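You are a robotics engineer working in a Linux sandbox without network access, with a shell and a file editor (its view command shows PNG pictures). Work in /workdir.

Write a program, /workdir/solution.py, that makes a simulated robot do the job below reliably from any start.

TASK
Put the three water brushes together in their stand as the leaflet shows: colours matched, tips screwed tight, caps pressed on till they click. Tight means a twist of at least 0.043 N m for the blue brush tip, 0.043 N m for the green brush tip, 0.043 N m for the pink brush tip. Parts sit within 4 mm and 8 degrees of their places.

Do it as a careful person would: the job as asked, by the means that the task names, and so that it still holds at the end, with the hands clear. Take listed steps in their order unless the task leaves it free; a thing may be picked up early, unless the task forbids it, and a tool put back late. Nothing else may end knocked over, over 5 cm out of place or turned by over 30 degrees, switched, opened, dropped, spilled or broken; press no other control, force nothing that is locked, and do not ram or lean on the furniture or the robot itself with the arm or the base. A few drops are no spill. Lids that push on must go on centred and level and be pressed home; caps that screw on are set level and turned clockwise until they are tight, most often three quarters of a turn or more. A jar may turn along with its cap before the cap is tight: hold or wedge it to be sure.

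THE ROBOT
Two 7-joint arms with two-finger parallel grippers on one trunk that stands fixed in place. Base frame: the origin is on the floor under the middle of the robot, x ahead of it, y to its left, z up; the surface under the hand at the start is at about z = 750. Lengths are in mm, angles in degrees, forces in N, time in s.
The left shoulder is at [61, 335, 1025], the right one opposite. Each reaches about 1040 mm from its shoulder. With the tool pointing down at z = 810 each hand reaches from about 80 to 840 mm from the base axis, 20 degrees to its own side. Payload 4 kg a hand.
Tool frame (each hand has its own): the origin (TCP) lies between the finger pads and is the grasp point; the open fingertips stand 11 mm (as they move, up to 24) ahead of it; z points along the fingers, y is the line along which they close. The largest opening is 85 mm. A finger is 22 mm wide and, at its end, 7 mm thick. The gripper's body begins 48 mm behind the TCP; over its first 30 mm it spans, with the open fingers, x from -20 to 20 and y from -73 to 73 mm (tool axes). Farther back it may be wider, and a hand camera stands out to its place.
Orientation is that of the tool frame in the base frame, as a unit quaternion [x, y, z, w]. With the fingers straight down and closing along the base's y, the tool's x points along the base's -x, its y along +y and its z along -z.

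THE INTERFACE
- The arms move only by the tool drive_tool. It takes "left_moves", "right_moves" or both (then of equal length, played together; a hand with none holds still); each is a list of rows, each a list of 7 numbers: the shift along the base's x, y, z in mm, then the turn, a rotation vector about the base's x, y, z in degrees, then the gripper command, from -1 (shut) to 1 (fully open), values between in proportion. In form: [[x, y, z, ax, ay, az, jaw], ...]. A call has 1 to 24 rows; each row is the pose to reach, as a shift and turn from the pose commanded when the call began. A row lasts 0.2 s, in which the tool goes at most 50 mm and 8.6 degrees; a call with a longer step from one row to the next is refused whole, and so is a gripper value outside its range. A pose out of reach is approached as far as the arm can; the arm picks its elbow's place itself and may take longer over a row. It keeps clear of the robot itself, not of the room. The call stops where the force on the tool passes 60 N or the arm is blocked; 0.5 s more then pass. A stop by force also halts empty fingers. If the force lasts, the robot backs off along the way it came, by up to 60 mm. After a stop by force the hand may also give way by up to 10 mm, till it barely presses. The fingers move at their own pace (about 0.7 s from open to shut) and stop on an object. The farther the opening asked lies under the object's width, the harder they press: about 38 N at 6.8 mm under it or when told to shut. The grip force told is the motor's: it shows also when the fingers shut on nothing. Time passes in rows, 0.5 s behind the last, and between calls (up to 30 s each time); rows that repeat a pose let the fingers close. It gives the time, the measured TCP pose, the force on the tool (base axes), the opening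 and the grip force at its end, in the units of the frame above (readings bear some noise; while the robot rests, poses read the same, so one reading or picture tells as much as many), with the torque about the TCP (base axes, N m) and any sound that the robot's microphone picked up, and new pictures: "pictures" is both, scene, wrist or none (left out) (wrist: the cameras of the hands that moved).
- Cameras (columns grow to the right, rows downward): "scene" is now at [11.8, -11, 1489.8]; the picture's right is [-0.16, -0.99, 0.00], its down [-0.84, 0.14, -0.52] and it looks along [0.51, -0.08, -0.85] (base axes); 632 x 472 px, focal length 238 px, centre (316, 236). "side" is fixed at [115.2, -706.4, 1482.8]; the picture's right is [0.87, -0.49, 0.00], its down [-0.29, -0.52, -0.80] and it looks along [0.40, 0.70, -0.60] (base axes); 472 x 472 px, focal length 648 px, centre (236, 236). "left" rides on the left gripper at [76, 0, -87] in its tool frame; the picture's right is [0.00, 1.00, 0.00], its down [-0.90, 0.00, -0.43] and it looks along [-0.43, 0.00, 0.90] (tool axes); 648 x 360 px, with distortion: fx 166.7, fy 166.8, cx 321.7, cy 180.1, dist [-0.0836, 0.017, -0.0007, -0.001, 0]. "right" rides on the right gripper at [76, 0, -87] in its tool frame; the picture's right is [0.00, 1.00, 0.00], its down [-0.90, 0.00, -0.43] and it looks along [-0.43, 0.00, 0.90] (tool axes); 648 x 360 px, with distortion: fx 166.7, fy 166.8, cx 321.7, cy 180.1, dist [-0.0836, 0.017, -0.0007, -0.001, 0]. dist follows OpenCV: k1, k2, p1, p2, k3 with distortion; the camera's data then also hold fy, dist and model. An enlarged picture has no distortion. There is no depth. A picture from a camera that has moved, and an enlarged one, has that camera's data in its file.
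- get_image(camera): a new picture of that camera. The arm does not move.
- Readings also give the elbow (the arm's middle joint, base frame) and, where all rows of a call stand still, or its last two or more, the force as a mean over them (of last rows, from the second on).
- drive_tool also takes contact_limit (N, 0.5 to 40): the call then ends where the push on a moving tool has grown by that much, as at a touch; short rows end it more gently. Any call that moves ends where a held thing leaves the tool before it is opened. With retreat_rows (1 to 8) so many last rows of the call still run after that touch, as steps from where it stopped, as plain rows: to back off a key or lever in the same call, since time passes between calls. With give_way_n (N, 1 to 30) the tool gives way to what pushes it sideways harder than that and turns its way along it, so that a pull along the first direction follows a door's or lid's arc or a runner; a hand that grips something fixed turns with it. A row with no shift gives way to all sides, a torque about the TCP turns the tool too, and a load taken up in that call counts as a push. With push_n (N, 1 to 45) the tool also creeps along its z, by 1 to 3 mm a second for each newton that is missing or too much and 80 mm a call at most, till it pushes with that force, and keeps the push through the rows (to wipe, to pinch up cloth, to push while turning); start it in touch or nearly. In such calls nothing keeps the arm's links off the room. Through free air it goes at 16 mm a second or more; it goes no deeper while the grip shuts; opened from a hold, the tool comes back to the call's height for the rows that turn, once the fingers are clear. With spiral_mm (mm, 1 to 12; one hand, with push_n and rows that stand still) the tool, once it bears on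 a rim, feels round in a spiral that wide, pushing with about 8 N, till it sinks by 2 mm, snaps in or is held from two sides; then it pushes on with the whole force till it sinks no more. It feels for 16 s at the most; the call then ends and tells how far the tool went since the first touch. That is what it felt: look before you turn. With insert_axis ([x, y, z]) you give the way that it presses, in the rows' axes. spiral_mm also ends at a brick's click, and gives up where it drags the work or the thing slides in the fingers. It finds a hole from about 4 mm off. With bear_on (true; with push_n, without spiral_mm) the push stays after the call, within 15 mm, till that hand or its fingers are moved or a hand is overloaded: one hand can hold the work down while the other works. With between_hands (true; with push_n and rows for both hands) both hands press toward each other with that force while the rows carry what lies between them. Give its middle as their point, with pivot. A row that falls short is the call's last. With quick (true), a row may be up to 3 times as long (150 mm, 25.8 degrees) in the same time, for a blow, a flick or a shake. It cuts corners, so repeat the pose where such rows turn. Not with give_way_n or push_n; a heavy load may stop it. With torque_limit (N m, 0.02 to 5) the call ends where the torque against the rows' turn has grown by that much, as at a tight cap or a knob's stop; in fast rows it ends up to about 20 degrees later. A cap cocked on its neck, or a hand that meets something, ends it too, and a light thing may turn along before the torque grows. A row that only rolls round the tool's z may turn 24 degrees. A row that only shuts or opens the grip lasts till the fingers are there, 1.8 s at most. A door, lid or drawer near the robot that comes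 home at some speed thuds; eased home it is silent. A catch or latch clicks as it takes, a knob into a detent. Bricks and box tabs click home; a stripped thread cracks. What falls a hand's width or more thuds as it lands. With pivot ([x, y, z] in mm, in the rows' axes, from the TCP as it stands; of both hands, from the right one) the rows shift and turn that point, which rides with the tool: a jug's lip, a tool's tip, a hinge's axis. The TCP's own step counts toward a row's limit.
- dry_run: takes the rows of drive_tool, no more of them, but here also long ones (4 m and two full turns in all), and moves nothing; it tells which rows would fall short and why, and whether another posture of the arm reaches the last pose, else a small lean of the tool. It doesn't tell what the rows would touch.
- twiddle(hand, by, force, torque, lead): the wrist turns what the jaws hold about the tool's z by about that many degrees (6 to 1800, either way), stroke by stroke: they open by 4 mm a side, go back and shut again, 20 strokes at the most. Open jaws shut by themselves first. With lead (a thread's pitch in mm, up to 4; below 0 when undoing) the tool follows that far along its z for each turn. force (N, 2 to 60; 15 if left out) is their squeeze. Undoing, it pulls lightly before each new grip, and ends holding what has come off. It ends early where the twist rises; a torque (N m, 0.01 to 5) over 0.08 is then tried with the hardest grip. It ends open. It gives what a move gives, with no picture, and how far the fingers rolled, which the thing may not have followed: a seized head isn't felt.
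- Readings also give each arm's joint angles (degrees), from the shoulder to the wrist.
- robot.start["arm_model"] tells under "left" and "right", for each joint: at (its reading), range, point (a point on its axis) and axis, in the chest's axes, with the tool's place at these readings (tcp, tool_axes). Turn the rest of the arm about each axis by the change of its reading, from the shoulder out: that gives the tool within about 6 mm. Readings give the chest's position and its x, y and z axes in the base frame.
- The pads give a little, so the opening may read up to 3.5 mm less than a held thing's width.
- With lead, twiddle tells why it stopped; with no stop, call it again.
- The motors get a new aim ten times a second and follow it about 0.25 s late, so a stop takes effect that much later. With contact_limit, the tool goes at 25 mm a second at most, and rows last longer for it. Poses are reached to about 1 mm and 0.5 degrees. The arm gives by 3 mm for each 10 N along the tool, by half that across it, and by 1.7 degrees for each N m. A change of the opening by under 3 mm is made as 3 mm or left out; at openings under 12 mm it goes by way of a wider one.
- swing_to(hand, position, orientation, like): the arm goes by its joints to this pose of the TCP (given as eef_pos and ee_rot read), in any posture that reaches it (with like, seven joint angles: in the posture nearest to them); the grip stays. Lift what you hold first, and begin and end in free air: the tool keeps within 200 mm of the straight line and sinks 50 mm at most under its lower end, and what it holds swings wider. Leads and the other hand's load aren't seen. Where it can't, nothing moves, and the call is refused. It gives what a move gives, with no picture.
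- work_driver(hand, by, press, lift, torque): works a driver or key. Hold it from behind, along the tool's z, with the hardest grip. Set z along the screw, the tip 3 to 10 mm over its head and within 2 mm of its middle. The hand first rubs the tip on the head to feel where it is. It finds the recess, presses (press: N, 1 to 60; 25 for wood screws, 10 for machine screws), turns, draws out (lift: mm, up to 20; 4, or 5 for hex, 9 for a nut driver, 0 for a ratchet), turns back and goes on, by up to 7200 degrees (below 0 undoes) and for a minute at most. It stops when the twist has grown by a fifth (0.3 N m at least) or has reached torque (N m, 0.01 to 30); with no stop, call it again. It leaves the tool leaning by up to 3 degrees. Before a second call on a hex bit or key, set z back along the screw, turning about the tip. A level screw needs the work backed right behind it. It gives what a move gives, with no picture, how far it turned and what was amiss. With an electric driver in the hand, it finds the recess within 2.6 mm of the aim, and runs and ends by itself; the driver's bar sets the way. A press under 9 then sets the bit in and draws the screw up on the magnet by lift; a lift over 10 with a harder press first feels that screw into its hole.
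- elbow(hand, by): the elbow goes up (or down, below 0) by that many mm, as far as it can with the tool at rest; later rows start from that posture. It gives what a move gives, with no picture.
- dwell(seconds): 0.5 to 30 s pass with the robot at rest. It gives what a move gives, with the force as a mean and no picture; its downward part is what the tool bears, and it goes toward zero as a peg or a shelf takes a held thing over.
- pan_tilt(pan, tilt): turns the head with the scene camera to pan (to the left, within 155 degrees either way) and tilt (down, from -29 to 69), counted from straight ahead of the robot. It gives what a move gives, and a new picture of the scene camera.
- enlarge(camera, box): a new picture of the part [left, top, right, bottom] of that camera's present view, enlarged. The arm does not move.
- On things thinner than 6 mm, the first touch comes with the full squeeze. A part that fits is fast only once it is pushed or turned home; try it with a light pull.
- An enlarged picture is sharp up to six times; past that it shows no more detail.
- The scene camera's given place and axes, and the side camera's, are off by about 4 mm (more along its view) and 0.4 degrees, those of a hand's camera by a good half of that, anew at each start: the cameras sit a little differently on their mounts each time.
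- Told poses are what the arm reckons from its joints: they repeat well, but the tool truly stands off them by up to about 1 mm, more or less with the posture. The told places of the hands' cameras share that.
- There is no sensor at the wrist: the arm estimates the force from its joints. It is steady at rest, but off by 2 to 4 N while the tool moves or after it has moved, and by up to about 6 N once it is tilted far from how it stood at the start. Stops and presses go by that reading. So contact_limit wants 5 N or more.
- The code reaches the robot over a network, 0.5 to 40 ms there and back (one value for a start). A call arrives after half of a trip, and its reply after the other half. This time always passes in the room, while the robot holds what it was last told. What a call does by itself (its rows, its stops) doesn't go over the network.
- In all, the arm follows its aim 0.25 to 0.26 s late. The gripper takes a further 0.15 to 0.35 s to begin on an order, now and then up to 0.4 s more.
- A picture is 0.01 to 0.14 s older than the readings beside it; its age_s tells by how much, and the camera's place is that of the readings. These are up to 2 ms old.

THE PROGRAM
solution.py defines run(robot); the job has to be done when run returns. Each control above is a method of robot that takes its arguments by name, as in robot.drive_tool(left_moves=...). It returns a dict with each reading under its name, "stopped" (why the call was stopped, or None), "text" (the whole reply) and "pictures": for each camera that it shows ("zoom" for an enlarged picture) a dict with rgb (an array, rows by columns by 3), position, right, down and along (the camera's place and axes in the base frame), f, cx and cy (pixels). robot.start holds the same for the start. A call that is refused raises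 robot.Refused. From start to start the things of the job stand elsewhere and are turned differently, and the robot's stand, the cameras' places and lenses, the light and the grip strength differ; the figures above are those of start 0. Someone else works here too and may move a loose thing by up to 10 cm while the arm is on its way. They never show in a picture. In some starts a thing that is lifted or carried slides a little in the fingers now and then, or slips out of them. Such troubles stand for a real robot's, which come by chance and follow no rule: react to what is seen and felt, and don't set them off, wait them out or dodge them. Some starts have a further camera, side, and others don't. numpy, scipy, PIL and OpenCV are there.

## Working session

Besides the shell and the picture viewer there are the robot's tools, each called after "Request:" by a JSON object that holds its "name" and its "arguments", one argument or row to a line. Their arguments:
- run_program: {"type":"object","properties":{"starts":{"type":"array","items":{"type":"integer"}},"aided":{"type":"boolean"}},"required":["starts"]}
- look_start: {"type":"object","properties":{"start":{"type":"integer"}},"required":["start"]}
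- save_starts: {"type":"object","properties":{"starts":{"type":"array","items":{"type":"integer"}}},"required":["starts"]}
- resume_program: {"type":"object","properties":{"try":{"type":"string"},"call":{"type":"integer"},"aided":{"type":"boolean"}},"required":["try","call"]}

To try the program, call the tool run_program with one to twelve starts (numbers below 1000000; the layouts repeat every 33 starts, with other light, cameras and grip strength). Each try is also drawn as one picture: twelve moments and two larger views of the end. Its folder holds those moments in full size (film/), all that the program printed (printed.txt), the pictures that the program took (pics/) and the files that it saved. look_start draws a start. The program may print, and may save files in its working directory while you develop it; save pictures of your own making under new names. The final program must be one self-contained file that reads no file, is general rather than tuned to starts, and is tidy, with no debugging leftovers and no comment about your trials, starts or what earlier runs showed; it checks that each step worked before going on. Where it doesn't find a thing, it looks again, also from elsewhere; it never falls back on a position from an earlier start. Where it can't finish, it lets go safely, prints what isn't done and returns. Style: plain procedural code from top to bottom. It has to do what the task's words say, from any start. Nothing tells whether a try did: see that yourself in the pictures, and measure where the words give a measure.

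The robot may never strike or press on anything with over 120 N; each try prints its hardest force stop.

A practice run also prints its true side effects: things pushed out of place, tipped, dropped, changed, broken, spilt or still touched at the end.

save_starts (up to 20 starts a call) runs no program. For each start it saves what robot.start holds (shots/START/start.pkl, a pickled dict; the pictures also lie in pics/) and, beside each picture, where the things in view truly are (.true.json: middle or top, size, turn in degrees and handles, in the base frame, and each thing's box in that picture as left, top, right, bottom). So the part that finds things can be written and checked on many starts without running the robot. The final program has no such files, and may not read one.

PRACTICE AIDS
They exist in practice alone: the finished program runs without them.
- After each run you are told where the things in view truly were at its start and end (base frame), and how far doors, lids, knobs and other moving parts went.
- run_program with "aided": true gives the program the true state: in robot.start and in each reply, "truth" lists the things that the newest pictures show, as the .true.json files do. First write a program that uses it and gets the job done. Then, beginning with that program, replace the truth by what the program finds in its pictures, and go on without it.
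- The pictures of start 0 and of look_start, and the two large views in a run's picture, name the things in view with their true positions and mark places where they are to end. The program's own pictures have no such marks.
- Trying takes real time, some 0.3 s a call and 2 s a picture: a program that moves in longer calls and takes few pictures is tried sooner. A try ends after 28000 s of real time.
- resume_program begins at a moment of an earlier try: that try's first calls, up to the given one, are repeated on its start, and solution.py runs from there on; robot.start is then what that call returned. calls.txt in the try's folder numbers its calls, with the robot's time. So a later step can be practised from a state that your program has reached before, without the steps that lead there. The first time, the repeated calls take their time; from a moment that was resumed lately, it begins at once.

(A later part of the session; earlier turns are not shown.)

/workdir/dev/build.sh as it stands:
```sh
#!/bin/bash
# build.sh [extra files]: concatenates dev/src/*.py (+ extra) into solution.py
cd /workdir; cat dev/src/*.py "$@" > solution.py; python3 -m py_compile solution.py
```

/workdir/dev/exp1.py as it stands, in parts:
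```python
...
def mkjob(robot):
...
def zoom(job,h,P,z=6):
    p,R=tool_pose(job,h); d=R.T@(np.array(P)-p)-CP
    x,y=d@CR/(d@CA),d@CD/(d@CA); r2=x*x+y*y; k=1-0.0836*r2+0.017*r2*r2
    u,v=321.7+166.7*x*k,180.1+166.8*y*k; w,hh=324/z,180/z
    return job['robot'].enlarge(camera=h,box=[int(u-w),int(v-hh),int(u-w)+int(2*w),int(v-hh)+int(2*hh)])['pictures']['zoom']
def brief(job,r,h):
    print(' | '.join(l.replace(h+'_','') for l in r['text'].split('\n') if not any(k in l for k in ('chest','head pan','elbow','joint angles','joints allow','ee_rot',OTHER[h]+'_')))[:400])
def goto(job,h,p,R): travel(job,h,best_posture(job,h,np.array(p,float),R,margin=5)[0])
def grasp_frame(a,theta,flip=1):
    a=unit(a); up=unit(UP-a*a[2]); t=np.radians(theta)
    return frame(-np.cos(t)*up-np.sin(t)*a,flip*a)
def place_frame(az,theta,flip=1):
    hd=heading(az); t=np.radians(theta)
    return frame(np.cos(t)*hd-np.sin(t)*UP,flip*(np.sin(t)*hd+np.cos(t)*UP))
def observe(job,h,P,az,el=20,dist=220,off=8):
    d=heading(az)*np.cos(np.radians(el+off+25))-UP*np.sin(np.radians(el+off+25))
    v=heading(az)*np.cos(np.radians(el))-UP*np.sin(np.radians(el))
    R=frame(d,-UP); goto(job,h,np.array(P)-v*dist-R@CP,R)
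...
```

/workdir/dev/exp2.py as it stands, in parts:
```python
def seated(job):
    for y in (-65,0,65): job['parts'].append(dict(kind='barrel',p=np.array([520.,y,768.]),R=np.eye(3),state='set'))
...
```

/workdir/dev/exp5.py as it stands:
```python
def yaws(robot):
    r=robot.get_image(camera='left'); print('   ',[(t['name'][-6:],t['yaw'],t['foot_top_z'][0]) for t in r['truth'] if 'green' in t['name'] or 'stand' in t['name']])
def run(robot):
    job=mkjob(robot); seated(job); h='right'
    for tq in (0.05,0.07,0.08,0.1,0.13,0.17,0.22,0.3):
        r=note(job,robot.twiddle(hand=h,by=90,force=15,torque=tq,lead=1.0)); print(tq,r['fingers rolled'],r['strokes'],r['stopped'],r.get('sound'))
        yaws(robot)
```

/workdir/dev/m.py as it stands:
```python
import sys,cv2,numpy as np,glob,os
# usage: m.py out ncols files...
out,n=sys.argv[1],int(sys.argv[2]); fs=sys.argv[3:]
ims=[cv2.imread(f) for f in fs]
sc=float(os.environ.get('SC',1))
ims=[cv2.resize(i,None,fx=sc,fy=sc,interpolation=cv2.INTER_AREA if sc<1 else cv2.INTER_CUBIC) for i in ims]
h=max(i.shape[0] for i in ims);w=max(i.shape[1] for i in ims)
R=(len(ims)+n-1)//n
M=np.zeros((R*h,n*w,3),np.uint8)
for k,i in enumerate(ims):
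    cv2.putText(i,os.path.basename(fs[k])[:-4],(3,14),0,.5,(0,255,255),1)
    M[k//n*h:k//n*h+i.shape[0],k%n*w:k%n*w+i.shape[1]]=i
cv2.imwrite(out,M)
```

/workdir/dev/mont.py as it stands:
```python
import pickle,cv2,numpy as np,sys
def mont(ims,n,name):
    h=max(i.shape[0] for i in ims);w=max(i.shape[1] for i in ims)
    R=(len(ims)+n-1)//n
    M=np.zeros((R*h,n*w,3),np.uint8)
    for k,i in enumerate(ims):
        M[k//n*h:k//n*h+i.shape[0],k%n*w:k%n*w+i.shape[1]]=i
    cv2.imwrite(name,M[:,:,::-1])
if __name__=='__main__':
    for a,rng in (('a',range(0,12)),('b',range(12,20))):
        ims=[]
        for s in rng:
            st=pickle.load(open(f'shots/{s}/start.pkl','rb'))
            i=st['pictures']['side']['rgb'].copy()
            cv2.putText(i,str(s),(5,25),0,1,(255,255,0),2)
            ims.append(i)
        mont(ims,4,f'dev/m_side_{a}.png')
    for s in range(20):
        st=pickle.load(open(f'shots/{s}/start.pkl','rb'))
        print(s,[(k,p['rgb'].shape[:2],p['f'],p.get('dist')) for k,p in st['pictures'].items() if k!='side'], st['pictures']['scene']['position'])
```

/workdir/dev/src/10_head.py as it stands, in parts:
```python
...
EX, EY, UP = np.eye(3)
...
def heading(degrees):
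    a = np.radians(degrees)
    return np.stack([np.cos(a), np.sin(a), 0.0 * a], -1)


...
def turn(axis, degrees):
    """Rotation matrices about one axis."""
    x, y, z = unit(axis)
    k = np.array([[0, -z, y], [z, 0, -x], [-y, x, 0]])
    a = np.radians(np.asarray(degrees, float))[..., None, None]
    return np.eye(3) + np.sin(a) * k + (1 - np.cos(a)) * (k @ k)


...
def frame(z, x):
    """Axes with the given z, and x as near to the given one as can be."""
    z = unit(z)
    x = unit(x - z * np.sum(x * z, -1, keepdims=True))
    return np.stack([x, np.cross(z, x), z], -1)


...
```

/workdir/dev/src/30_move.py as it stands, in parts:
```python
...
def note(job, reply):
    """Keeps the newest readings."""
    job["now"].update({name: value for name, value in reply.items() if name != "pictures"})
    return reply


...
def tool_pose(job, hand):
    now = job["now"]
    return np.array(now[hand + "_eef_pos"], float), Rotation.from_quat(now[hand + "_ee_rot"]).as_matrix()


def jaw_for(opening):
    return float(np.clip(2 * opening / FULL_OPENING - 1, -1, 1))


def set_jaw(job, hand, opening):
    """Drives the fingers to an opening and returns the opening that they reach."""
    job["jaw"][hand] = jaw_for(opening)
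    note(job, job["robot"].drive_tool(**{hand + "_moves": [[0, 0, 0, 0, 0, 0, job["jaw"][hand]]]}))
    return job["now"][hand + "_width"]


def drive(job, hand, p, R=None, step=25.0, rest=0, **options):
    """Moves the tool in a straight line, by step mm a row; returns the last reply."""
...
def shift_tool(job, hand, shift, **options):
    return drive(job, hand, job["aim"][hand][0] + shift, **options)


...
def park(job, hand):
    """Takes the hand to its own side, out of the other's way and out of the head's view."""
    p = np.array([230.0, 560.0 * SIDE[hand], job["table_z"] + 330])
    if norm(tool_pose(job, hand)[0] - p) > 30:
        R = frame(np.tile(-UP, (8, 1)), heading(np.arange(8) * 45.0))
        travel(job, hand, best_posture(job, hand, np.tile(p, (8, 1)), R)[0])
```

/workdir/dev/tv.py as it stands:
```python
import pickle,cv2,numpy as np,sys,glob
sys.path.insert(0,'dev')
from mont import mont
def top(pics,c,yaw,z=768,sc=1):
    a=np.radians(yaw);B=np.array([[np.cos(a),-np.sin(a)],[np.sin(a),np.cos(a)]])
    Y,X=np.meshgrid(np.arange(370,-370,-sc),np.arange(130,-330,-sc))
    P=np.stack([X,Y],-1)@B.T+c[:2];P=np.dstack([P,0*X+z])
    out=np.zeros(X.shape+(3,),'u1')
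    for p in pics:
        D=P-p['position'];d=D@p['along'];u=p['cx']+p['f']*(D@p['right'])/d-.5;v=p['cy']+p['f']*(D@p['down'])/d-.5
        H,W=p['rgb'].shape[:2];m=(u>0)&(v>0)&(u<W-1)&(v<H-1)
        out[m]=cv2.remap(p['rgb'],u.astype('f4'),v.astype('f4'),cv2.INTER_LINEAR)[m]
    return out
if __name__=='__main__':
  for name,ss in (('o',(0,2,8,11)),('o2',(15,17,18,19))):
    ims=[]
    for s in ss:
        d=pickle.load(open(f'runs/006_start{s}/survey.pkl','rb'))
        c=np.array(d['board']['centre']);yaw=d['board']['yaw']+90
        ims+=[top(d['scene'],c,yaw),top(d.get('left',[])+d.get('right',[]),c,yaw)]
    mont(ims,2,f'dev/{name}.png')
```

```bash
cd /workdir
sed -i 's/^def run(robot):/def run_old5(robot):/' dev/exp5.py; cat > dev/exp6.py <<'EOF'
def look2(job,robot):
    zoom(job,'left',[520,0,885],4)
    r=robot.get_image(camera='left'); print('   ',[(t['name'][-6:],t['centre'],t['tilt'],t['foot_top_z']) for t in r['truth'] if 'green' in t['name'] or ('cap' in t['name'] and t['centre'][2]>800)])
def run(robot):
    job=mkjob(robot); seated(job); h='right'
    job['jaw'][h]=jaw_for(26)
    shift_tool(job,h,70*UP)
    park(job,'left')
    a=heading(-66.6); c=np.array([390,-152,771.3]); base=c-a*30.5
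    R=grasp_frame(a,40)
    low=max([np.array([sx*11,0,24.4]) for sx in (1,-1)],key=lambda v:-(R@v)[2])
    g=base+a*38; g[2]=762
    p=g-R@low
    set_jaw(job,h,32); goto(job,h,p+[0,0,60],R)
    drive(job,h,p+UP*6,R)
    r=drive(job,h,p+[0,0,-6],R,step=2,contact_limit=6)
    shift_tool(job,h,1.5*UP)
    p,R=tool_pose(job,h); b=R.T@(base-p); b[1]=0
    print('w',set_jaw(job,h,14.5),job['now'][h+'_grip_force'])
    job['held'][h]=dict(kind='cap',colour='green',grip_p=b,grip_R=R.T@frame(a,UP))
    shift_tool(job,h,70*UP)
    R=place_frame(60,40); p=np.array([520,0,903])-R@b
    goto(job,h,p+[0,0,30],R)
    observe(job,'left',[520,0,885],-40,el=12,dist=200)
    drive(job,h,p+[0,0,0],R)
    look2(job,robot); zoom(job,h,[520,0,915],3)
    r=drive(job,h,p+[0,0,-56],R,step=3,contact_limit=5); brief(job,r,h); print('depth',p[2]-tool_pose(job,h)[0][2])
    look2(job,robot)
    set_jaw(job,h,32); job['held'][h]=None
    shift_tool(job,h,-R[:,2]*40)
    look2(job,robot)
    shift_tool(job,h,UP*40)
    set_jaw(job,h,0)
    R=frame(-UP,heading(90))
    goto(job,h,[520,0,970],R)
    r=drive(job,h,np.array([520,0,930.]),R,step=3,contact_limit=5); brief(job,r,h)
    look2(job,robot)
EOF
dev/build.sh dev/exp[1-6].py
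```

```text
(no output)
```

Request:
{"name": "resume_program", "arguments": {
  "try": "012_start0",
  "call": 105,
  "aided": true
}}

```text
start 0: the program ran to its end; ended at 309 s after 35 calls; force stops 0; side effects: wb cap2 is still touched; picture: runs/014_start0/film.png
truly, at the start (base frame, mm): water brush stand middle [520.0, 0.0, 780.0], turned -90.0 degrees; blue brush barrel middle [395.0, -5.0, 770.0], turned 89.0 degrees; green brush barrel middle [445.0, -5.0, 770.0], turned 89.0 degrees; pink brush barrel middle [345.0, -5.0, 770.0], turned 89.0 degrees; blue brush tip middle [574.0, 183.0, 769.0], turned 48.0 degrees; water brush cap middle [516.0, -233.0, 771.0], turned -147.0 degrees; green brush tip middle [431.0, 80.0, 767.0], turned -176.0 degrees; water brush cap middle [567.0, -182.0, 771.0], turned 13.0 degrees; pink brush tip middle [576.0, 3.0, 767.0], turned -56.0 degrees; water brush cap middle [390.0, -152.0, 771.0], turned 24.0 degrees; water brush drawing board middle [565.0, 0.0, 762.0], turned -90.0 degrees; leaflet middle [722.0, 0.0, 895.0], turned -90.0 degrees
truly, at the end (base frame, mm): water brush stand middle [520.0, 0.0, 780.0], turned -90.0 degrees; blue brush barrel middle [520.0, 65.0, 818.0], turned 0.0 degrees; green brush barrel middle [521.0, 0.0, 818.0], turned -1.0 degrees; pink brush barrel middle [520.0, -65.0, 818.0], turned 0.0 degrees; blue brush tip middle [574.0, 183.0, 769.0], turned 48.0 degrees; water brush cap middle [516.0, -233.0, 771.0], turned -147.0 degrees; green brush tip middle [521.0, 0.0, 881.0], turned -136.0 degrees; water brush cap middle [567.0, -182.0, 771.0], turned 13.0 degrees; pink brush tip middle [576.0, 3.0, 767.0], turned -56.0 degrees; water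 brush cap middle [521.0, 0.0, 885.0], turned 148.0 degrees; water brush drawing board middle [565.0, 0.0, 762.0], turned -90.0 degrees; leaflet middle [722.0, 0.0, 895.0], turned -90.0 degrees
w 18.8 18.0
    [('barrel', [520.0, 0.0, 818.0], 0, [768.0, 867.0]), ('sh tip', [520.0, 0.0, 881.0], 0, [860.0, 903.0]), ('sh cap', [520.0, 0.0, 933.0], 0, [903.0, 964.0])]
time_s: 294.3 | eef_pos: [511.8, -14.9, 899.7] | force: [0.0, -0.1, 0.5] | torque: [-0.01, -0.09, 0.16] | width: 18.8 | grip_force: 17.9 | stopped in row 19 (right hand): the force on the tool changed by as much as was asked; the commanded pose now lies on the row's line, as far along as the tool got
depth 48.503381856896
    [('barrel', [521.0, 0.0, 818.0], 0, [768.0, 868.0]), ('sh tip', [521.0, 0.0, 881.0], 0, [860.0, 903.0]), ('sh cap', [520.0, 0.0, 885.0], 0, [855.0, 916.0])]
    [('barrel', [520.0, 0.0, 818.0], 0, [768.0, 867.0]), ('sh tip', [520.0, 0.0, 881.0], 0, [860.0, 903.0]), ('sh cap', [520.0, 0.0, 885.0], 0, [855.0, 916.0])]
time_s: 308.6 | eef_pos: [520.5, 0.0, 939.6] | force: [-0.2, -1.6, 1.8] | torque: [0.24, 0.0, 0.02] | width: 0.0 | grip_force: 28.2 | stopped in row 13 (right hand): the force on the tool changed by as much as was asked; the commanded pose now lies on the row's line, as far along as the tool got
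    [('barrel', [521.0, 0.0, 818.0], 0, [768.0, 868.0]), ('sh tip', [521.0, 0.0, 881.0], 0, [860.0, 903.0]), ('sh cap', [521.0, 0.0, 885.0], 0, [855.0, 916.0])]
```

```bash
cd /workdir && tail -n 2 runs/014_start0/calls.txt; python3 dev/m.py dev/o.png 3 runs/014_start0/pics/*zoom.png
```

```text
139 308.6 s enlarge
140 308.6 s get_image
```

View /workdir/dev/o.png

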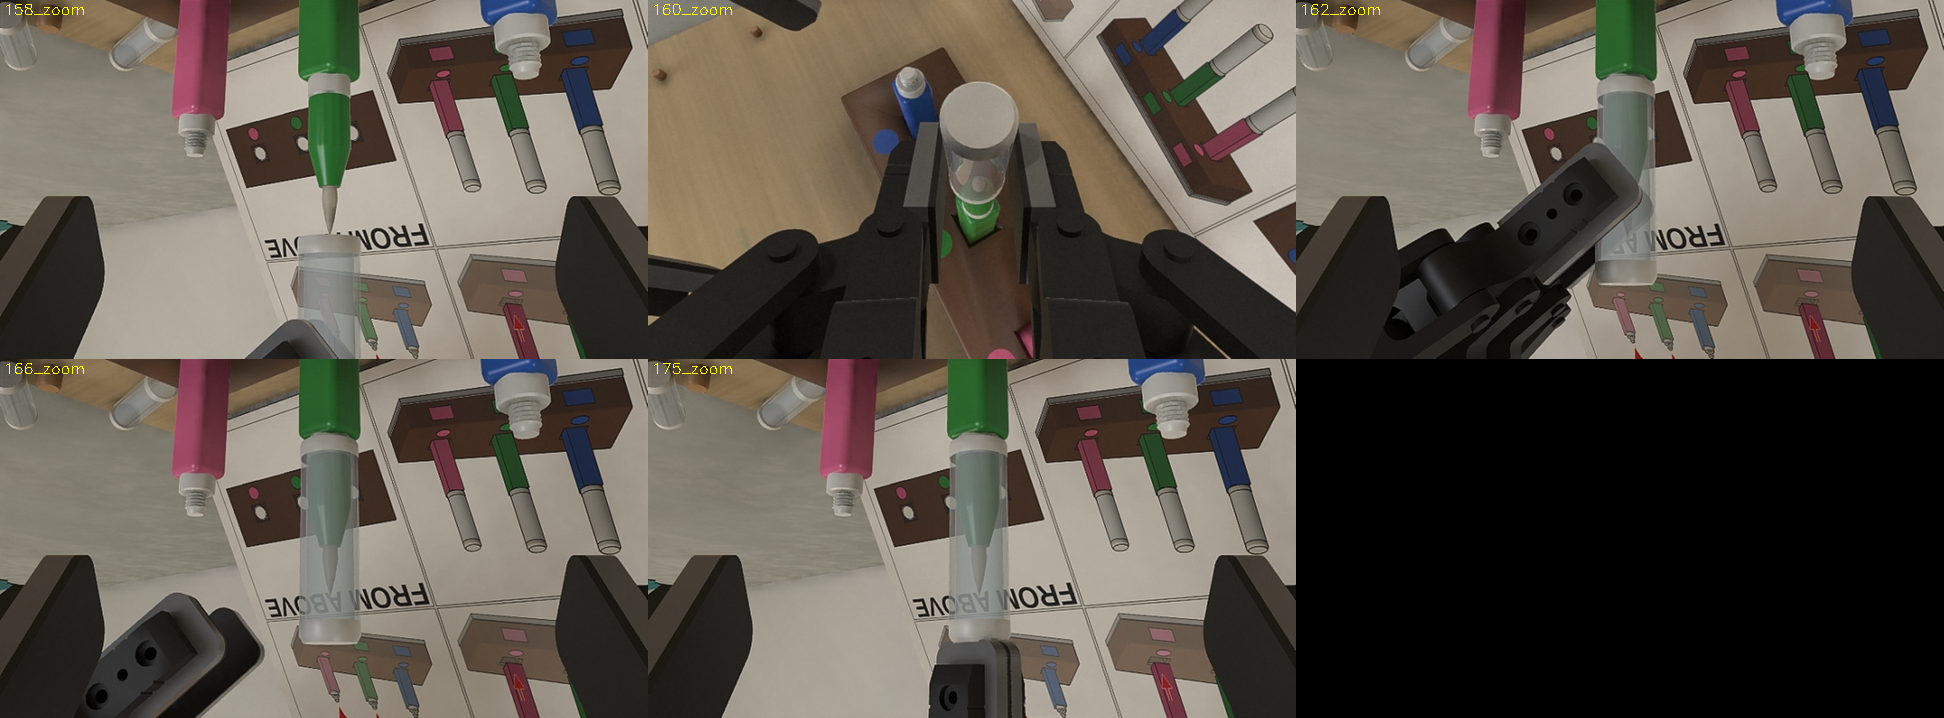

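```bash
cd /workdir && sed -i 's/^def run(robot):/def run_old6(robot):/' dev/exp6.py; cat > dev/exp7.py <<'EOF'
def run(robot):
    job=mkjob(robot); seated(job); h='right'; job['jaw'][h]=-1
    for k in range(9):
        r=shift_tool(job,h,-1.5*UP,step=1,rest=2); print(r[h+'_eef_pos'],r[h+'_force'],r['stopped'],[(k,r[k]) for k in r if 'sound' in k or 'heard' in k],r['text'].split('\n')[-1][:100])
    look2(job,robot)
    shift_tool(job,h,30*UP)
    look2(job,robot)
EOF
dev/build.sh dev/exp[1-7].py
```

```text
(no output)
```

Request:
{"name": "resume_program", "arguments": {
  "try": "014_start0",
  "call": 140,
  "aided": true
}}

```text
start 0: the program ran to its end; ended at 321 s after 14 calls; force stops 0; side effects: none; picture: runs/015_start0/film.png
truly, at the start (base frame, mm): water brush stand middle [520.0, 0.0, 780.0], turned -90.0 degrees; blue brush barrel middle [395.0, -5.0, 770.0], turned 89.0 degrees; green brush barrel middle [445.0, -5.0, 770.0], turned 89.0 degrees; pink brush barrel middle [345.0, -5.0, 770.0], turned 89.0 degrees; blue brush tip middle [574.0, 183.0, 769.0], turned 48.0 degrees; water brush cap middle [516.0, -233.0, 771.0], turned -147.0 degrees; green brush tip middle [431.0, 80.0, 767.0], turned -176.0 degrees; water brush cap middle [567.0, -182.0, 771.0], turned 13.0 degrees; pink brush tip middle [576.0, 3.0, 767.0], turned -56.0 degrees; water brush cap middle [390.0, -152.0, 771.0], turned 24.0 degrees; water brush drawing board middle [565.0, 0.0, 762.0], turned -90.0 degrees; leaflet middle [722.0, 0.0, 895.0], turned -90.0 degrees
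truly, at the end (base frame, mm): water brush stand middle [520.0, 0.0, 780.0], turned -90.0 degrees; blue brush barrel middle [521.0, 65.0, 818.0], turned 0.0 degrees; green brush barrel middle [520.0, 0.0, 818.0], turned 0.0 degrees; pink brush barrel middle [520.0, -65.0, 818.0], turned 0.0 degrees; blue brush tip middle [574.0, 183.0, 769.0], turned 48.0 degrees; water brush cap middle [516.0, -233.0, 771.0], turned -147.0 degrees; green brush tip middle [520.0, 0.0, 881.0], turned -136.0 degrees; water brush cap middle [567.0, -182.0, 771.0], turned 13.0 degrees; pink brush tip middle [576.0, 3.0, 767.0], turned -56.0 degrees; water brush cap middle [520.0, 0.0, 884.0], turned 148.0 degrees; water brush drawing board middle [565.0, 0.0, 762.0], turned -90.0 degrees; leaflet middle [722.0, 0.0, 895.0], turned -90.0 degrees
[520.7, 0.2, 939.6] [-0.3, -1.6, 4.6] None [] head pan, tilt: [-9.2, 58.7]
[520.1, 0.5, 939.5] [-0.2, -1.6, 6.1] None [] head pan, tilt: [-9.2, 58.7]
[520.6, -0.0, 939.4] [0.0, -1.1, 7.3] None [] head pan, tilt: [-9.2, 58.7]
[521.0, 0.1, 939.3] [-0.8, -1.6, 10.0] None [] head pan, tilt: [-9.2, 58.7]
[521.2, 0.1, 939.2] [-0.6, -1.6, 11.2] None [] head pan, tilt: [-9.2, 58.7]
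[521.2, 0.7, 938.0] [-0.3, -1.5, 11.9] None [('heard', 'snap')] heard: snap
[521.5, 1.5, 938.0] [0.1, -1.5, 13.5] None [] head pan, tilt: [-9.2, 58.7]
[522.4, 0.8, 937.8] [-0.3, -1.7, 15.8] None [] head pan, tilt: [-9.2, 58.7]
[522.7, 1.1, 937.7] [-0.2, -1.6, 18.4] None [] head pan, tilt: [-9.2, 58.7]
    [('barrel', [521.0, 1.0, 818.0], 1, [768.0, 867.0]), ('sh tip', [523.0, 2.0, 881.0], 1, [859.0, 903.0]), ('sh cap', [523.0, 1.0, 884.0], 1, [853.0, 915.0])]
    [('barrel', [520.0, 0.0, 818.0], 0, [768.0, 867.0]), ('sh tip', [520.0, 0.0, 881.0], 0, [860.0, 903.0]), ('sh cap', [520.0, 0.0, 884.0], 0, [854.0, 915.0])]
```

```bash
cd /workdir
sed -i 's/^def run(robot):/def run_old7(robot):/' dev/exp7.py; cat > dev/exp8.py <<'EOF'
def run(robot):
    job=mkjob(robot); seated(job); h='right'
    R=place_frame(60,40); p=np.array([510.25,-16.89,883.56])
    job['aim'][h]=(p+4*UP,R); job['jaw'][h]=jaw_for(9)
    for off in [(1,0),(0,1.3),(-1.6,0),(0,-2),(2.4,0),(0,3)]:
        q=p+[*off,0]
        drive(job,h,p+[0,0,8],R); drive(job,h,q+[0,0,3],R)
        at=tool_pose(job,h)[0]-p
        r=drive(job,h,q+[0,0,-8],R,step=1.5,contact_limit=5)
        r2=robot.get_image(camera='left')
        print(off,at,tool_pose(job,h)[0]-p,r[h+'_force'],[(t['centre'],t['tilt']) for t in r2['truth'] if 'green' in t['name']])
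        shift_tool(job,h,8*UP)
    for off in [(2.5,0),(0,-3.5)]:
        q=p+[*off,0]
        drive(job,h,p+[0,0,8],R); drive(job,h,q+[0,0,3],R)
        r=drive(job,h,q+[0,0,-8],R,step=1.5,contact_limit=5)
        print(off,tool_pose(job,h)[0]-p)
        r=note(job,robot.drive_tool(right_moves=[[0,0,0,0,0,0,job['jaw'][h]]]*3,push_n=6,spiral_mm=4,insert_axis=[0,0,-1])); brief(job,r,h)
        r2=robot.get_image(camera='left')
        print(off,tool_pose(job,h)[0]-p,[(t['centre'],t['tilt']) for t in r2['truth'] if 'green' in t['name']])
        job['aim'][h]=tool_pose(job,h)
        shift_tool(job,h,10*UP)
EOF
dev/build.sh dev/exp[1-8].py
```

```text
(no output)
```

Request:
{"name": "resume_program", "arguments": {
  "try": "010_start0",
  "call": 85,
  "aided": true
}}

```text
start 0: the program ran to its end; ended at 222 s after 42 calls; force stops 0; side effects: wb green tip is still touched; picture: runs/016_start0/film.png
truly, at the start (base frame, mm): water brush stand middle [520.0, 0.0, 780.0], turned -90.0 degrees; blue brush barrel middle [395.0, -5.0, 770.0], turned 89.0 degrees; green brush barrel middle [445.0, -5.0, 770.0], turned 89.0 degrees; pink brush barrel middle [345.0, -5.0, 770.0], turned 89.0 degrees; blue brush tip middle [574.0, 183.0, 769.0], turned 48.0 degrees; water brush cap middle [516.0, -233.0, 771.0], turned -147.0 degrees; green brush tip middle [431.0, 80.0, 767.0], turned -176.0 degrees; water brush cap middle [567.0, -182.0, 771.0], turned 13.0 degrees; pink brush tip middle [576.0, 3.0, 767.0], turned -56.0 degrees; water brush cap middle [390.0, -152.0, 771.0], turned 24.0 degrees; water brush drawing board middle [565.0, 0.0, 762.0], turned -90.0 degrees; leaflet middle [722.0, 0.0, 895.0], turned -90.0 degrees
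truly, at the end (base frame, mm): water brush stand middle [523.0, -2.0, 780.0], turned -85.0 degrees; blue brush barrel middle [517.0, 62.0, 818.0], turned 5.0 degrees; green brush barrel middle [522.0, -2.0, 824.0], turned 5.0 degrees; pink brush barrel middle [529.0, -67.0, 818.0], turned 5.0 degrees; blue brush tip middle [574.0, 183.0, 769.0], turned 48.0 degrees; water brush cap middle [516.0, -233.0, 771.0], turned -147.0 degrees; green brush tip middle [520.0, -2.0, 891.0], turned -141.0 degrees; water brush cap middle [567.0, -182.0, 771.0], turned 13.0 degrees; pink brush tip middle [576.0, 3.0, 767.0], turned -56.0 degrees; water brush cap middle [390.0, -152.0, 771.0], turned 23.0 degrees; water brush drawing board middle [565.0, 0.0, 762.0], turned -90.0 degrees; leaflet middle [722.0, 0.0, 895.0], turned -90.0 degrees
(1, 0) [1.55 0.19 3.14] [ 0.75  0.19 -2.96] [0.4, -0.2, 0.1] [([520.0, 0.0, 818.0], 0), ([520.0, 0.0, 885.0], 0)]
(0, 1.3) [0.05 1.19 2.94] [ 0.65  1.19 -3.16] [-0.1, 0.1, 0.6] [([520.0, 1.0, 818.0], 0), ([520.0, 1.0, 885.0], 0)]
(-1.6, 0) [-1.15 -0.01  3.24] [-0.95  0.29 -3.06] [0.1, 1.0, -0.4] [([519.0, 1.0, 818.0], 1), ([518.0, 0.0, 885.0], 1)]
(0, -2) [-0.35 -1.61  3.14] [ 0.65 -1.41 -2.96] [-0.5, 0.4, 0.2] [([520.0, -1.0, 818.0], 1), ([520.0, -2.0, 885.0], 1)]
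(2.4, 0) [2.05 0.39 2.84] [ 2.15  0.59 -3.06] [-0.5, -0.5, -0.1] [([521.0, 0.0, 818.0], 1), ([522.0, 0.0, 885.0], 1)]
(0, 3) [-0.35  2.39  2.54] [-0.25  2.39 -2.96] [0.2, -1.0, -0.2] [([520.0, 1.0, 818.0], 1), ([519.0, 3.0, 885.0], 1)]
(2.5, 0) [ 2.55  0.19 -2.86]
time_s: 199.8 | eef_pos: [513.0, -16.0, 878.8] | force: [0.4, -2.5, 5.0] | mean force: [-1.27, -1.03, 5.32] | torque: [0.08, -0.25, -0.06] | width: 12.8 | grip_force: 18.0 | the right tool went since the first touch: [0.3, 0.9, -1.5]
(2.5, 0) [ 2.75  0.89 -4.76] [([524.0, 0.0, 818.0], 2), ([522.0, 1.0, 885.0], 2)]
(0, -3.5) [ 1.65 -1.71 -4.66]
time_s: 221.7 | eef_pos: [512.4, -18.4, 876.8] | force: [1.0, -1.4, 5.0] | mean force: [0.2, -0.47, 4.81] | torque: [0.18, -0.32, -0.03] | width: 12.8 | grip_force: 17.8 | the right tool went since the first touch: [-0.1, -0.1, -1.7]
(0, -3.5) [ 2.15 -1.51 -6.76] [([522.0, -1.0, 818.0], 1), ([521.0, -1.0, 885.0], 1)]
```

```bash
cd /workdir && cat > dev/exp8.py <<'EOF'
def run(robot):
    job=mkjob(robot); seated(job); h='right'
    R=place_frame(60,40); p=np.array([510.25,-16.89,883.56])
    job['aim'][h]=(p+4*UP,R); job['jaw'][h]=jaw_for(9)
    for off in [(5,0),(0,-4),(-3.3,0),(0,2.7),(2.2,0),(0,-1.8),(-1.3,0),(0,0.8)]:
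        q=p+[*off,0]
        drive(job,h,p+[0,0,8],R); drive(job,h,q+[0,0,3],R)
        at=tool_pose(job,h)[0]-p
        r=drive(job,h,q+[0,0,-8],R,step=1.5,contact_limit=5)
        r2=robot.get_image(camera='left')
        print(off,at,tool_pose(job,h)[0]-p,r[h+'_force'],[(t['centre'],t['tilt']) for t in r2['truth'] if 'green' in t['name']],r.get('heard'))
        shift_tool(job,h,8*UP)
        r2=robot.get_image(camera='left')
        z=[t['centre'][2] for t in r2['truth'] if 'green brush barrel' in t['name']][0]
        if z>820: print('lifted'); break
EOF
dev/build.sh dev/exp[1-8].py
```

```text
(no output)
```

Request:
{"name": "resume_program", "arguments": {
  "try": "010_start0",
  "call": 85,
  "aided": true
}}

```text
start 0: the program ran to its end; ended at 168 s after 24 calls; force stops 0; side effects: wb green tip is still touched; picture: runs/017_start0/film.png
truly, at the start (base frame, mm): water brush stand middle [520.0, 0.0, 780.0], turned -90.0 degrees; blue brush barrel middle [395.0, -5.0, 770.0], turned 89.0 degrees; green brush barrel middle [445.0, -5.0, 770.0], turned 89.0 degrees; pink brush barrel middle [345.0, -5.0, 770.0], turned 89.0 degrees; blue brush tip middle [574.0, 183.0, 769.0], turned 48.0 degrees; water brush cap middle [516.0, -233.0, 771.0], turned -147.0 degrees; green brush tip middle [431.0, 80.0, 767.0], turned -176.0 degrees; water brush cap middle [567.0, -182.0, 771.0], turned 13.0 degrees; pink brush tip middle [576.0, 3.0, 767.0], turned -56.0 degrees; water brush cap middle [390.0, -152.0, 771.0], turned 24.0 degrees; water brush drawing board middle [565.0, 0.0, 762.0], turned -90.0 degrees; leaflet middle [722.0, 0.0, 895.0], turned -90.0 degrees
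truly, at the end (base frame, mm): water brush stand middle [520.0, 0.0, 780.0], turned -90.0 degrees; blue brush barrel middle [520.0, 65.0, 818.0], turned 0.0 degrees; green brush barrel middle [520.0, 1.0, 826.0], turned 0.0 degrees; pink brush barrel middle [520.0, -65.0, 818.0], turned 0.0 degrees; blue brush tip middle [574.0, 183.0, 769.0], turned 48.0 degrees; water brush cap middle [516.0, -233.0, 771.0], turned -147.0 degrees; green brush tip middle [520.0, 2.0, 893.0], turned -136.0 degrees; water brush cap middle [567.0, -182.0, 771.0], turned 13.0 degrees; pink brush tip middle [576.0, 3.0, 767.0], turned -56.0 degrees; water brush cap middle [390.0, -152.0, 771.0], turned 23.0 degrees; water brush drawing board middle [565.0, 0.0, 762.0], turned -90.0 degrees; leaflet middle [722.0, 0.0, 895.0], turned -90.0 degrees
(5, 0) [ 5.45 -0.51  2.84] [5.65 0.29 1.14] [0.1, -0.1, 0.7] [([520.0, 1.0, 818.0], 1), ([525.0, 0.0, 889.0], 0)] None
(0, -4) [-0.05 -4.01  2.34] [ 0.15 -3.71  0.64] [-0.4, 0.1, 1.1] [([520.0, 1.0, 818.0], 0), ([520.0, -4.0, 889.0], 0)] None
(-3.3, 0) [-3.65 -0.41  2.74] [-2.95  0.59  0.74] [-0.2, 0.7, 0.7] [([520.0, 1.0, 818.0], 1), ([516.0, 0.0, 889.0], 0)] None
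(0, 2.7) [0.45 2.29 3.04] [ 0.55  2.49 -3.06] [0.5, 0.7, 0.5] [([520.0, 1.0, 818.0], 1), ([520.0, 3.0, 885.0], 1)] None
lifted
```

```bash
cd /workdir
python3 - <<'EOF'
import pickle,cv2,numpy as np,sys
sys.path.insert(0,'dev')
from mont import mont
d=pickle.load(open('runs/006_start0/survey.pkl','rb'))
print(d.keys()); print(type(d['left_fingers']),d['left_fpose'])
ims=[]
for s in (0,2,8):
    d=pickle.load(open(f'runs/006_start{s}/survey.pkl','rb'))
    for h in ('left','right'):
        f=d.get(h+'_fingers')
        if f is None: continue
        f=f if isinstance(f,list) else [f]
        print(s,h,[(p['f'],p['cx'],p['cy']) for p in f])
        ims+=[p['rgb'] for p in f]
mont(ims[:9],3,'dev/o.png')
print(len(d['scene']),[(p['rgb'].shape,round(p['f'])) for p in d['scene']], len(d['left']),[round(p['f']) for p in d['left']])
EOF
sed -n '/^def run/,$p' runs/006_start0/solution.py
```

```text
dict_keys(['board', 'truth', 'left_fingers', 'left_fpose', 'right_fingers', 'right_fpose', 'wide', 'scene', 'left', 'left_pose', 'left_wide', 'right', 'right_pose', 'right_wide'])
<class 'list'> {'stopped': None, 'text': 'time_s: 13.1\nleft_eef_pos: [230.2, 560.4, 1099.9]\nleft_ee_rot: [0.384, 0.923, -0.002, -0.001]\nleft_force: [1.3, -2.3, -1.3]\nleft_torque: [0.33, 0.21, 0.0]\nleft_width: 85.2\nleft_grip_force: 0.1\nleft_joint angles: [21.2, 34.8, 123.0, 101.3, -28.7, 98.4, -32.1]\nleft_elbow: [293.0, 256.0, 1367.1]\nright_eef_pos: [485.9, -396.5, 1039.9]\nright_ee_rot: [0.0, 1.0, 0.0, 0.001]\nright_force: [-0.4, -0.5, -0.1]\nright_torque: [0.12, -0.13, 0.07]\nright_width: 85.2\nright_grip_force: 0.1\nright_joint angles: [28.6, 22.7, 55.1, 88.1, -18.8, 79.0, -152.0]\nright_elbow: [210.0, -257.1, 1411.1]\nchest position: [-0.1, 0.0, 1024.8]\nchest axes: [[1.0, 0.0, 0.0], [0.0, 1.0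, 0.0], [0.0, 0.0, 1.0]]\nhead pan, tilt: [-9.2, 58.7]', 'time_s': 13.1, 'left_eef_pos': [230.2, 560.4, 1099.9], 'left_ee_rot': [0.384, 0.923, -0.002, -0.001], 'left_force': [1.3, -2.3, -1.3], 'left_torque': [0.33, 0.21, 0.0], 'left_width': 85.2, 'left_grip_force': 0.1, 'left_joint angles': [21.2, 34.8, 123.0, 101.3, -28.7, 98.4, -32.1], 'left_elbow': [293.0, 256.0, 1367.1], 'right_eef_pos': [485.9, -396.5, 1039.9], 'right_ee_rot': [0.0, 1.0, 0.0, 0.001], 'right_force': [-0.4, -0.5, -0.1], 'right_torque': [0.12, -0.13, 0.07], 'right_width': 85.2, 'right_grip_force': 0.1, 'right_joint angles': [28.6, 22.7, 55.1, 88.1, -18.8, 79.0, -152.0], 'right_elbow': [210.0, -257.1, 1411.1], 'chest position': [-0.1, 0.0, 1024.8], 'chest axes': [[1.0, 0.0, 0.0], [0.0, 1.0, 0.0], [0.0, 0.0, 1.0]], 'head pan, tilt': [-9.2, 58.7], 'truth': [{'name': 'water brush stand', 'centre': [520.0, 0.0, 780.0], 'size': [210.0, 72.0, 36.0], 'yaw': -90.0, 'tilt': 0, 'foot_top_z': [762.0, 798.0]}, {'name': 'blue brush barrel', 'centre': [395.0, -5.0, 770.0], 'size': [16.0, 16.0, 99.0], 'yaw': 89.0, 'tilt': 90, 'foot_top_z': [762.0, 778.0]}, {'name': 'green brush barrel', 'centre': [445.0, -5.0, 770.0], 'size': [16.0, 16.0, 99.0], 'yaw': 89.0, 'tilt': 90, 'foot_top_z': [762.0, 778.0]}, {'name': 'pink brush barrel', 'centre': [345.0, -5.0, 770.0], 'size': [16.0, 16.0, 99.0], 'yaw': 89.0, 'tilt': 90, 'foot_top_z': [762.0, 778.0]}, {'name': 'blue brush tip', 'centre': [574.0, 183.0, 769.0], 'size': [13.0, 13.0, 39.0], 'yaw': 48.0, 'tilt': 91, 'foot_top_z': [760.0, 777.0]}, {'name': 'water brush cap', 'centre': [516.0, -233.0, 771.0], 'size': [19.0, 18.0, 61.0], 'yaw': -147.0, 'tilt': 90, 'foot_top_z': [762.0, 781.0]}, {'name': 'green brush tip', 'centre': [431.0, 80.0, 767.0], 'size': [13.0, 13.0, 43.0], 'yaw':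 -176.0, 'tilt': 102, 'foot_top_z': [755.0, 780.0]}, {'name': 'water brush cap', 'centre': [567.0, -182.0, 771.0], 'size': [19.0, 18.0, 61.0], 'yaw': 13.0, 'tilt': 90, 'foot_top_z': [762.0, 780.0]}, {'name': 'pink brush tip', 'centre': [576.0, 3.0, 767.0], 'size': [13.0, 13.0, 46.0], 'yaw': -56.0, 'tilt': 101, 'foot_top_z': [755.0, 780.0]}, {'name': 'water brush cap', 'centre': [390.0, -152.0, 771.0], 'size': [19.0, 18.0, 61.0], 'yaw': 24.0, 'tilt': 90, 'foot_top_z': [762.0, 780.0]}], 'arm_model': {'left': {'at': [14.05, 19.48, -23.01, 72.58, 7.5, 89.4, 144.04], 'range': [[-175.0, 175.0], [-126.0, 126.0], [-175.0, 175.0], [2.0, 145.0], [-175.0, 175.0], [-117.0, 117.0], [-175.0, 175.0]], 'point': [[60.0, 330.0, -128.4], [61.3, 335.2, 0.0], [130.9, 324.4, 198.3], [195.3, 302.2, 397.5], [360.3, 174.7, 396.1], [446.0, 112.4, 395.0], [445.8, 112.3, 227.5]], 'axis': [[0.0, 0.0, -1.0], [0.2427, 0.9701, 0.0], [0.3235, -0.081, 0.9427], [0.5809, 0.8035, -0.1304], [0.8095, -0.587, -0.0107], [0.587, 0.8096, 0.0001], [-0.0001, 0.0002, -1.0]], 'slides': [False, False, False, False, False, False, False], 'tcp': [445.8, 112.4, 85.5], 'tool_axes': [[-1.0, -0.0003, 0.0001], [-0.0003, 1.0, 0.0002], [-0.0001, 0.0002, -1.0]]}, 'right': {'at': [28.63, 22.67, 55.1, 88.07, -18.76, 79.02, -152.03], 'range': [[-175.0, 175.0], [-126.0, 126.0], [-175.0, 175.0], [2.0, 145.0], [-175.0, 175.0], [-117.0, 117.0], [-175.0, 175.0]], 'point': [[60.0, -330.0, -128.4], [62.6, -334.7, 0.0], [136.8, -301.5, 194.1], [210.4, -257.1, 386.2], [393.7, -347.6, 344.8], [485.6, -396.2, 324.7], [485.9, -396.2, 157.3]], 'axis': [[0.0, 0.0, 1.0], [-0.4791, 0.8778, 0.0], [-0.3383, -0.1846, -0.9228], [0.3902, 0.8648, -0.3161], [-0.8673, 0.4605, 0.1893], [0.4689, 0.8833, -0.0003], [-0.0009, 0.0009, 1.0]], 'slides': [False,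 False, False, False, False, False, False], 'tcp': [486.0, -396.3, 15.2], 'tool_axes': [[-1.0, -0.0001, -0.0009], [-0.0001, 1.0, -0.0009], [0.0009, -0.0009, -1.0]]}}}
0 left [(913.3, 708.9, -82.1), (907.7, -70.6, -81.6), (483.8, 320.1, -28.9)]
0 right [(913.3, 708.9, -82.1), (907.7, -70.6, -81.6), (483.8, 320.1, -28.9)]
2 left [(913.3, 708.9, -82.1), (907.7, -70.6, -81.6), (483.8, 320.1, -28.9)]
2 right [(913.3, 708.9, -82.1), (907.7, -70.6, -81.6), (483.8, 320.1, -28.9)]
8 left [(913.3, 708.9, -82.1), (907.7, -70.6, -81.6), (483.8, 320.1, -28.9)]
8 right [(913.3, 708.9, -82.1), (907.7, -70.6, -81.6), (483.8, 320.1, -28.9)]
4 [((472, 632, 3), 1069), ((472, 632, 3), 1069), ((472, 632, 3), 1069), ((472, 632, 3), 1069)] 6 [502, 532, 557, 498, 524, 549]
def run(robot):
    upd(robot.start); learn_arms(robot.start)
    D=frame([0,0,-1],[-1,0,0])
    T=[t for t in robot.start['truth'] if 'board' in t['name']][0]
    c=np.array(T['centre']); yaw=T['yaw']+90; B=turn([0,0,1],yaw)
    data={'board':T,'truth':robot.start['truth']}
    for h,s in (('left',1),('right',-1)):
        swing(robot,h,[230,s*560,1100],turn([0,0,1],-s*45)@D)
        data[h+'_fingers']=[robot.enlarge(camera=h,box=b)['pictures']['zoom'] for b in ([200,195,310,256],[335,195,445,256],[220,190,425,304])]
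        data[h+'_fpose']=dict(S)
    r=upd(robot.pan_tilt(pan=float(np.degrees(np.arctan2(c[1],c[0]))),tilt=55)); p=r['pictures']['scene']; data['wide']=p
    P=np.array([c+B@[x,y,0] for x in (-330,150) for y in (-370,370)])-p['position']
    u=p['cx']+p['f']*(P@p['right'])/(P@p['along']);v=p['cy']+p['f']*(P@p['down'])/(P@p['along'])
    data['scene']=tiles(robot,'scene',u.min(),v.min(),u.max(),v.max(),4.5)
    for h,s in (('left',1),('right',-1)):
        try:
            swing(robot,h,c+B@[-50,s*140,290],B@D)
        except Exception as e:
            print(e); continue
        uv=np.array([px(h,c+B@[x,y,0]) for x in (-300,110) for y in (-s*60,s*380)])
        data[h]=tiles(robot,h,*uv.min(0),*uv.max(0),3.5); data[h+'_pose']=dict(S)
        data[h+'_wide']=robot.get_image(camera=h)['pictures'][h]
        swing(robot,h,[230,s*560,1100],turn([0,0,1],-s*45)@D)
    pickle.dump(data,open('survey.pkl','wb'))
```

View /workdir/dev/o.png

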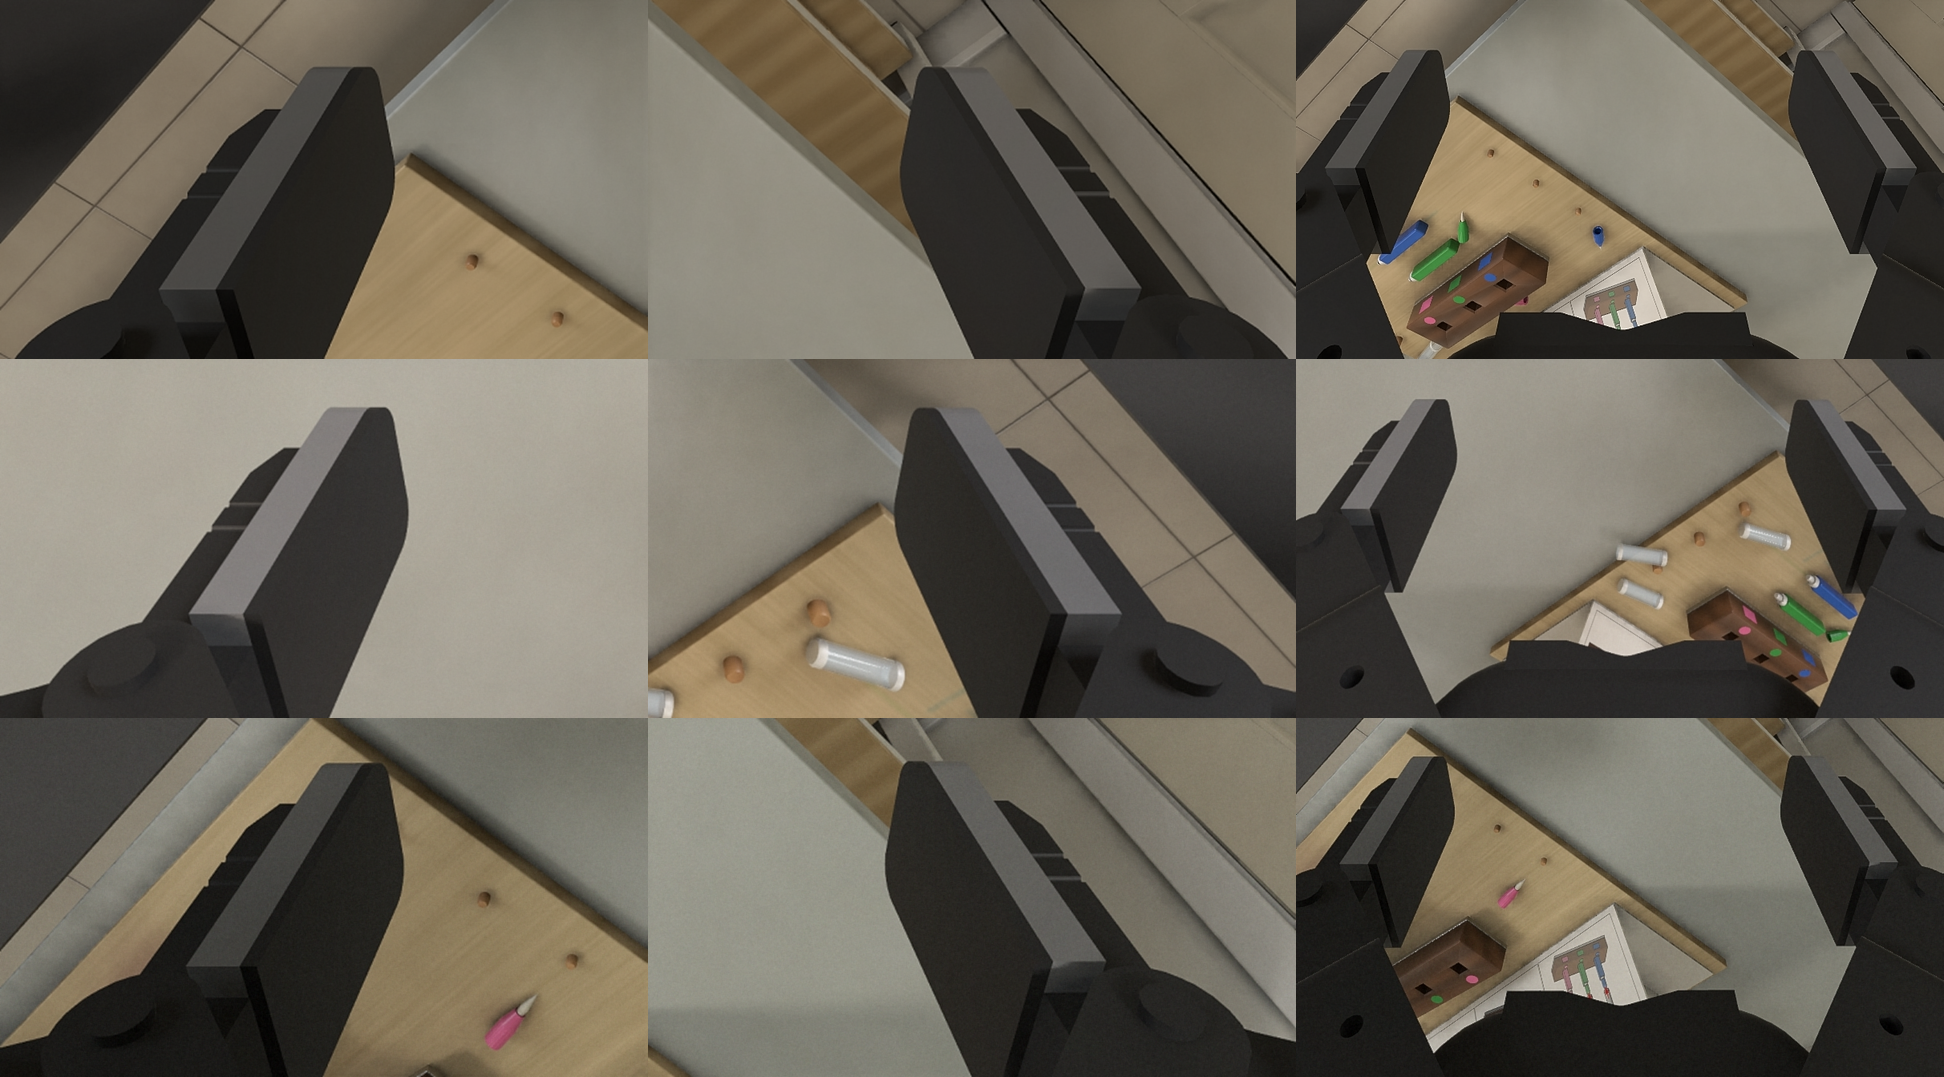

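```bash
cd /workdir && python3 - <<'EOF'
import pickle,cv2,numpy as np,sys
sys.path.insert(0,'dev')
from mont import mont
from tv import top
ims=[]
for s in (2,3,5,8,10,11,13,17):
    d=pickle.load(open(f'runs/006_start{s}/survey.pkl','rb'))
    c=np.array(d['board']['centre']);yaw=d['board']['yaw']+90
    ims+=[top(d['scene'],c,yaw)]
mont(ims,4,'dev/o.png')
EOF
```

```text
(no output)
```

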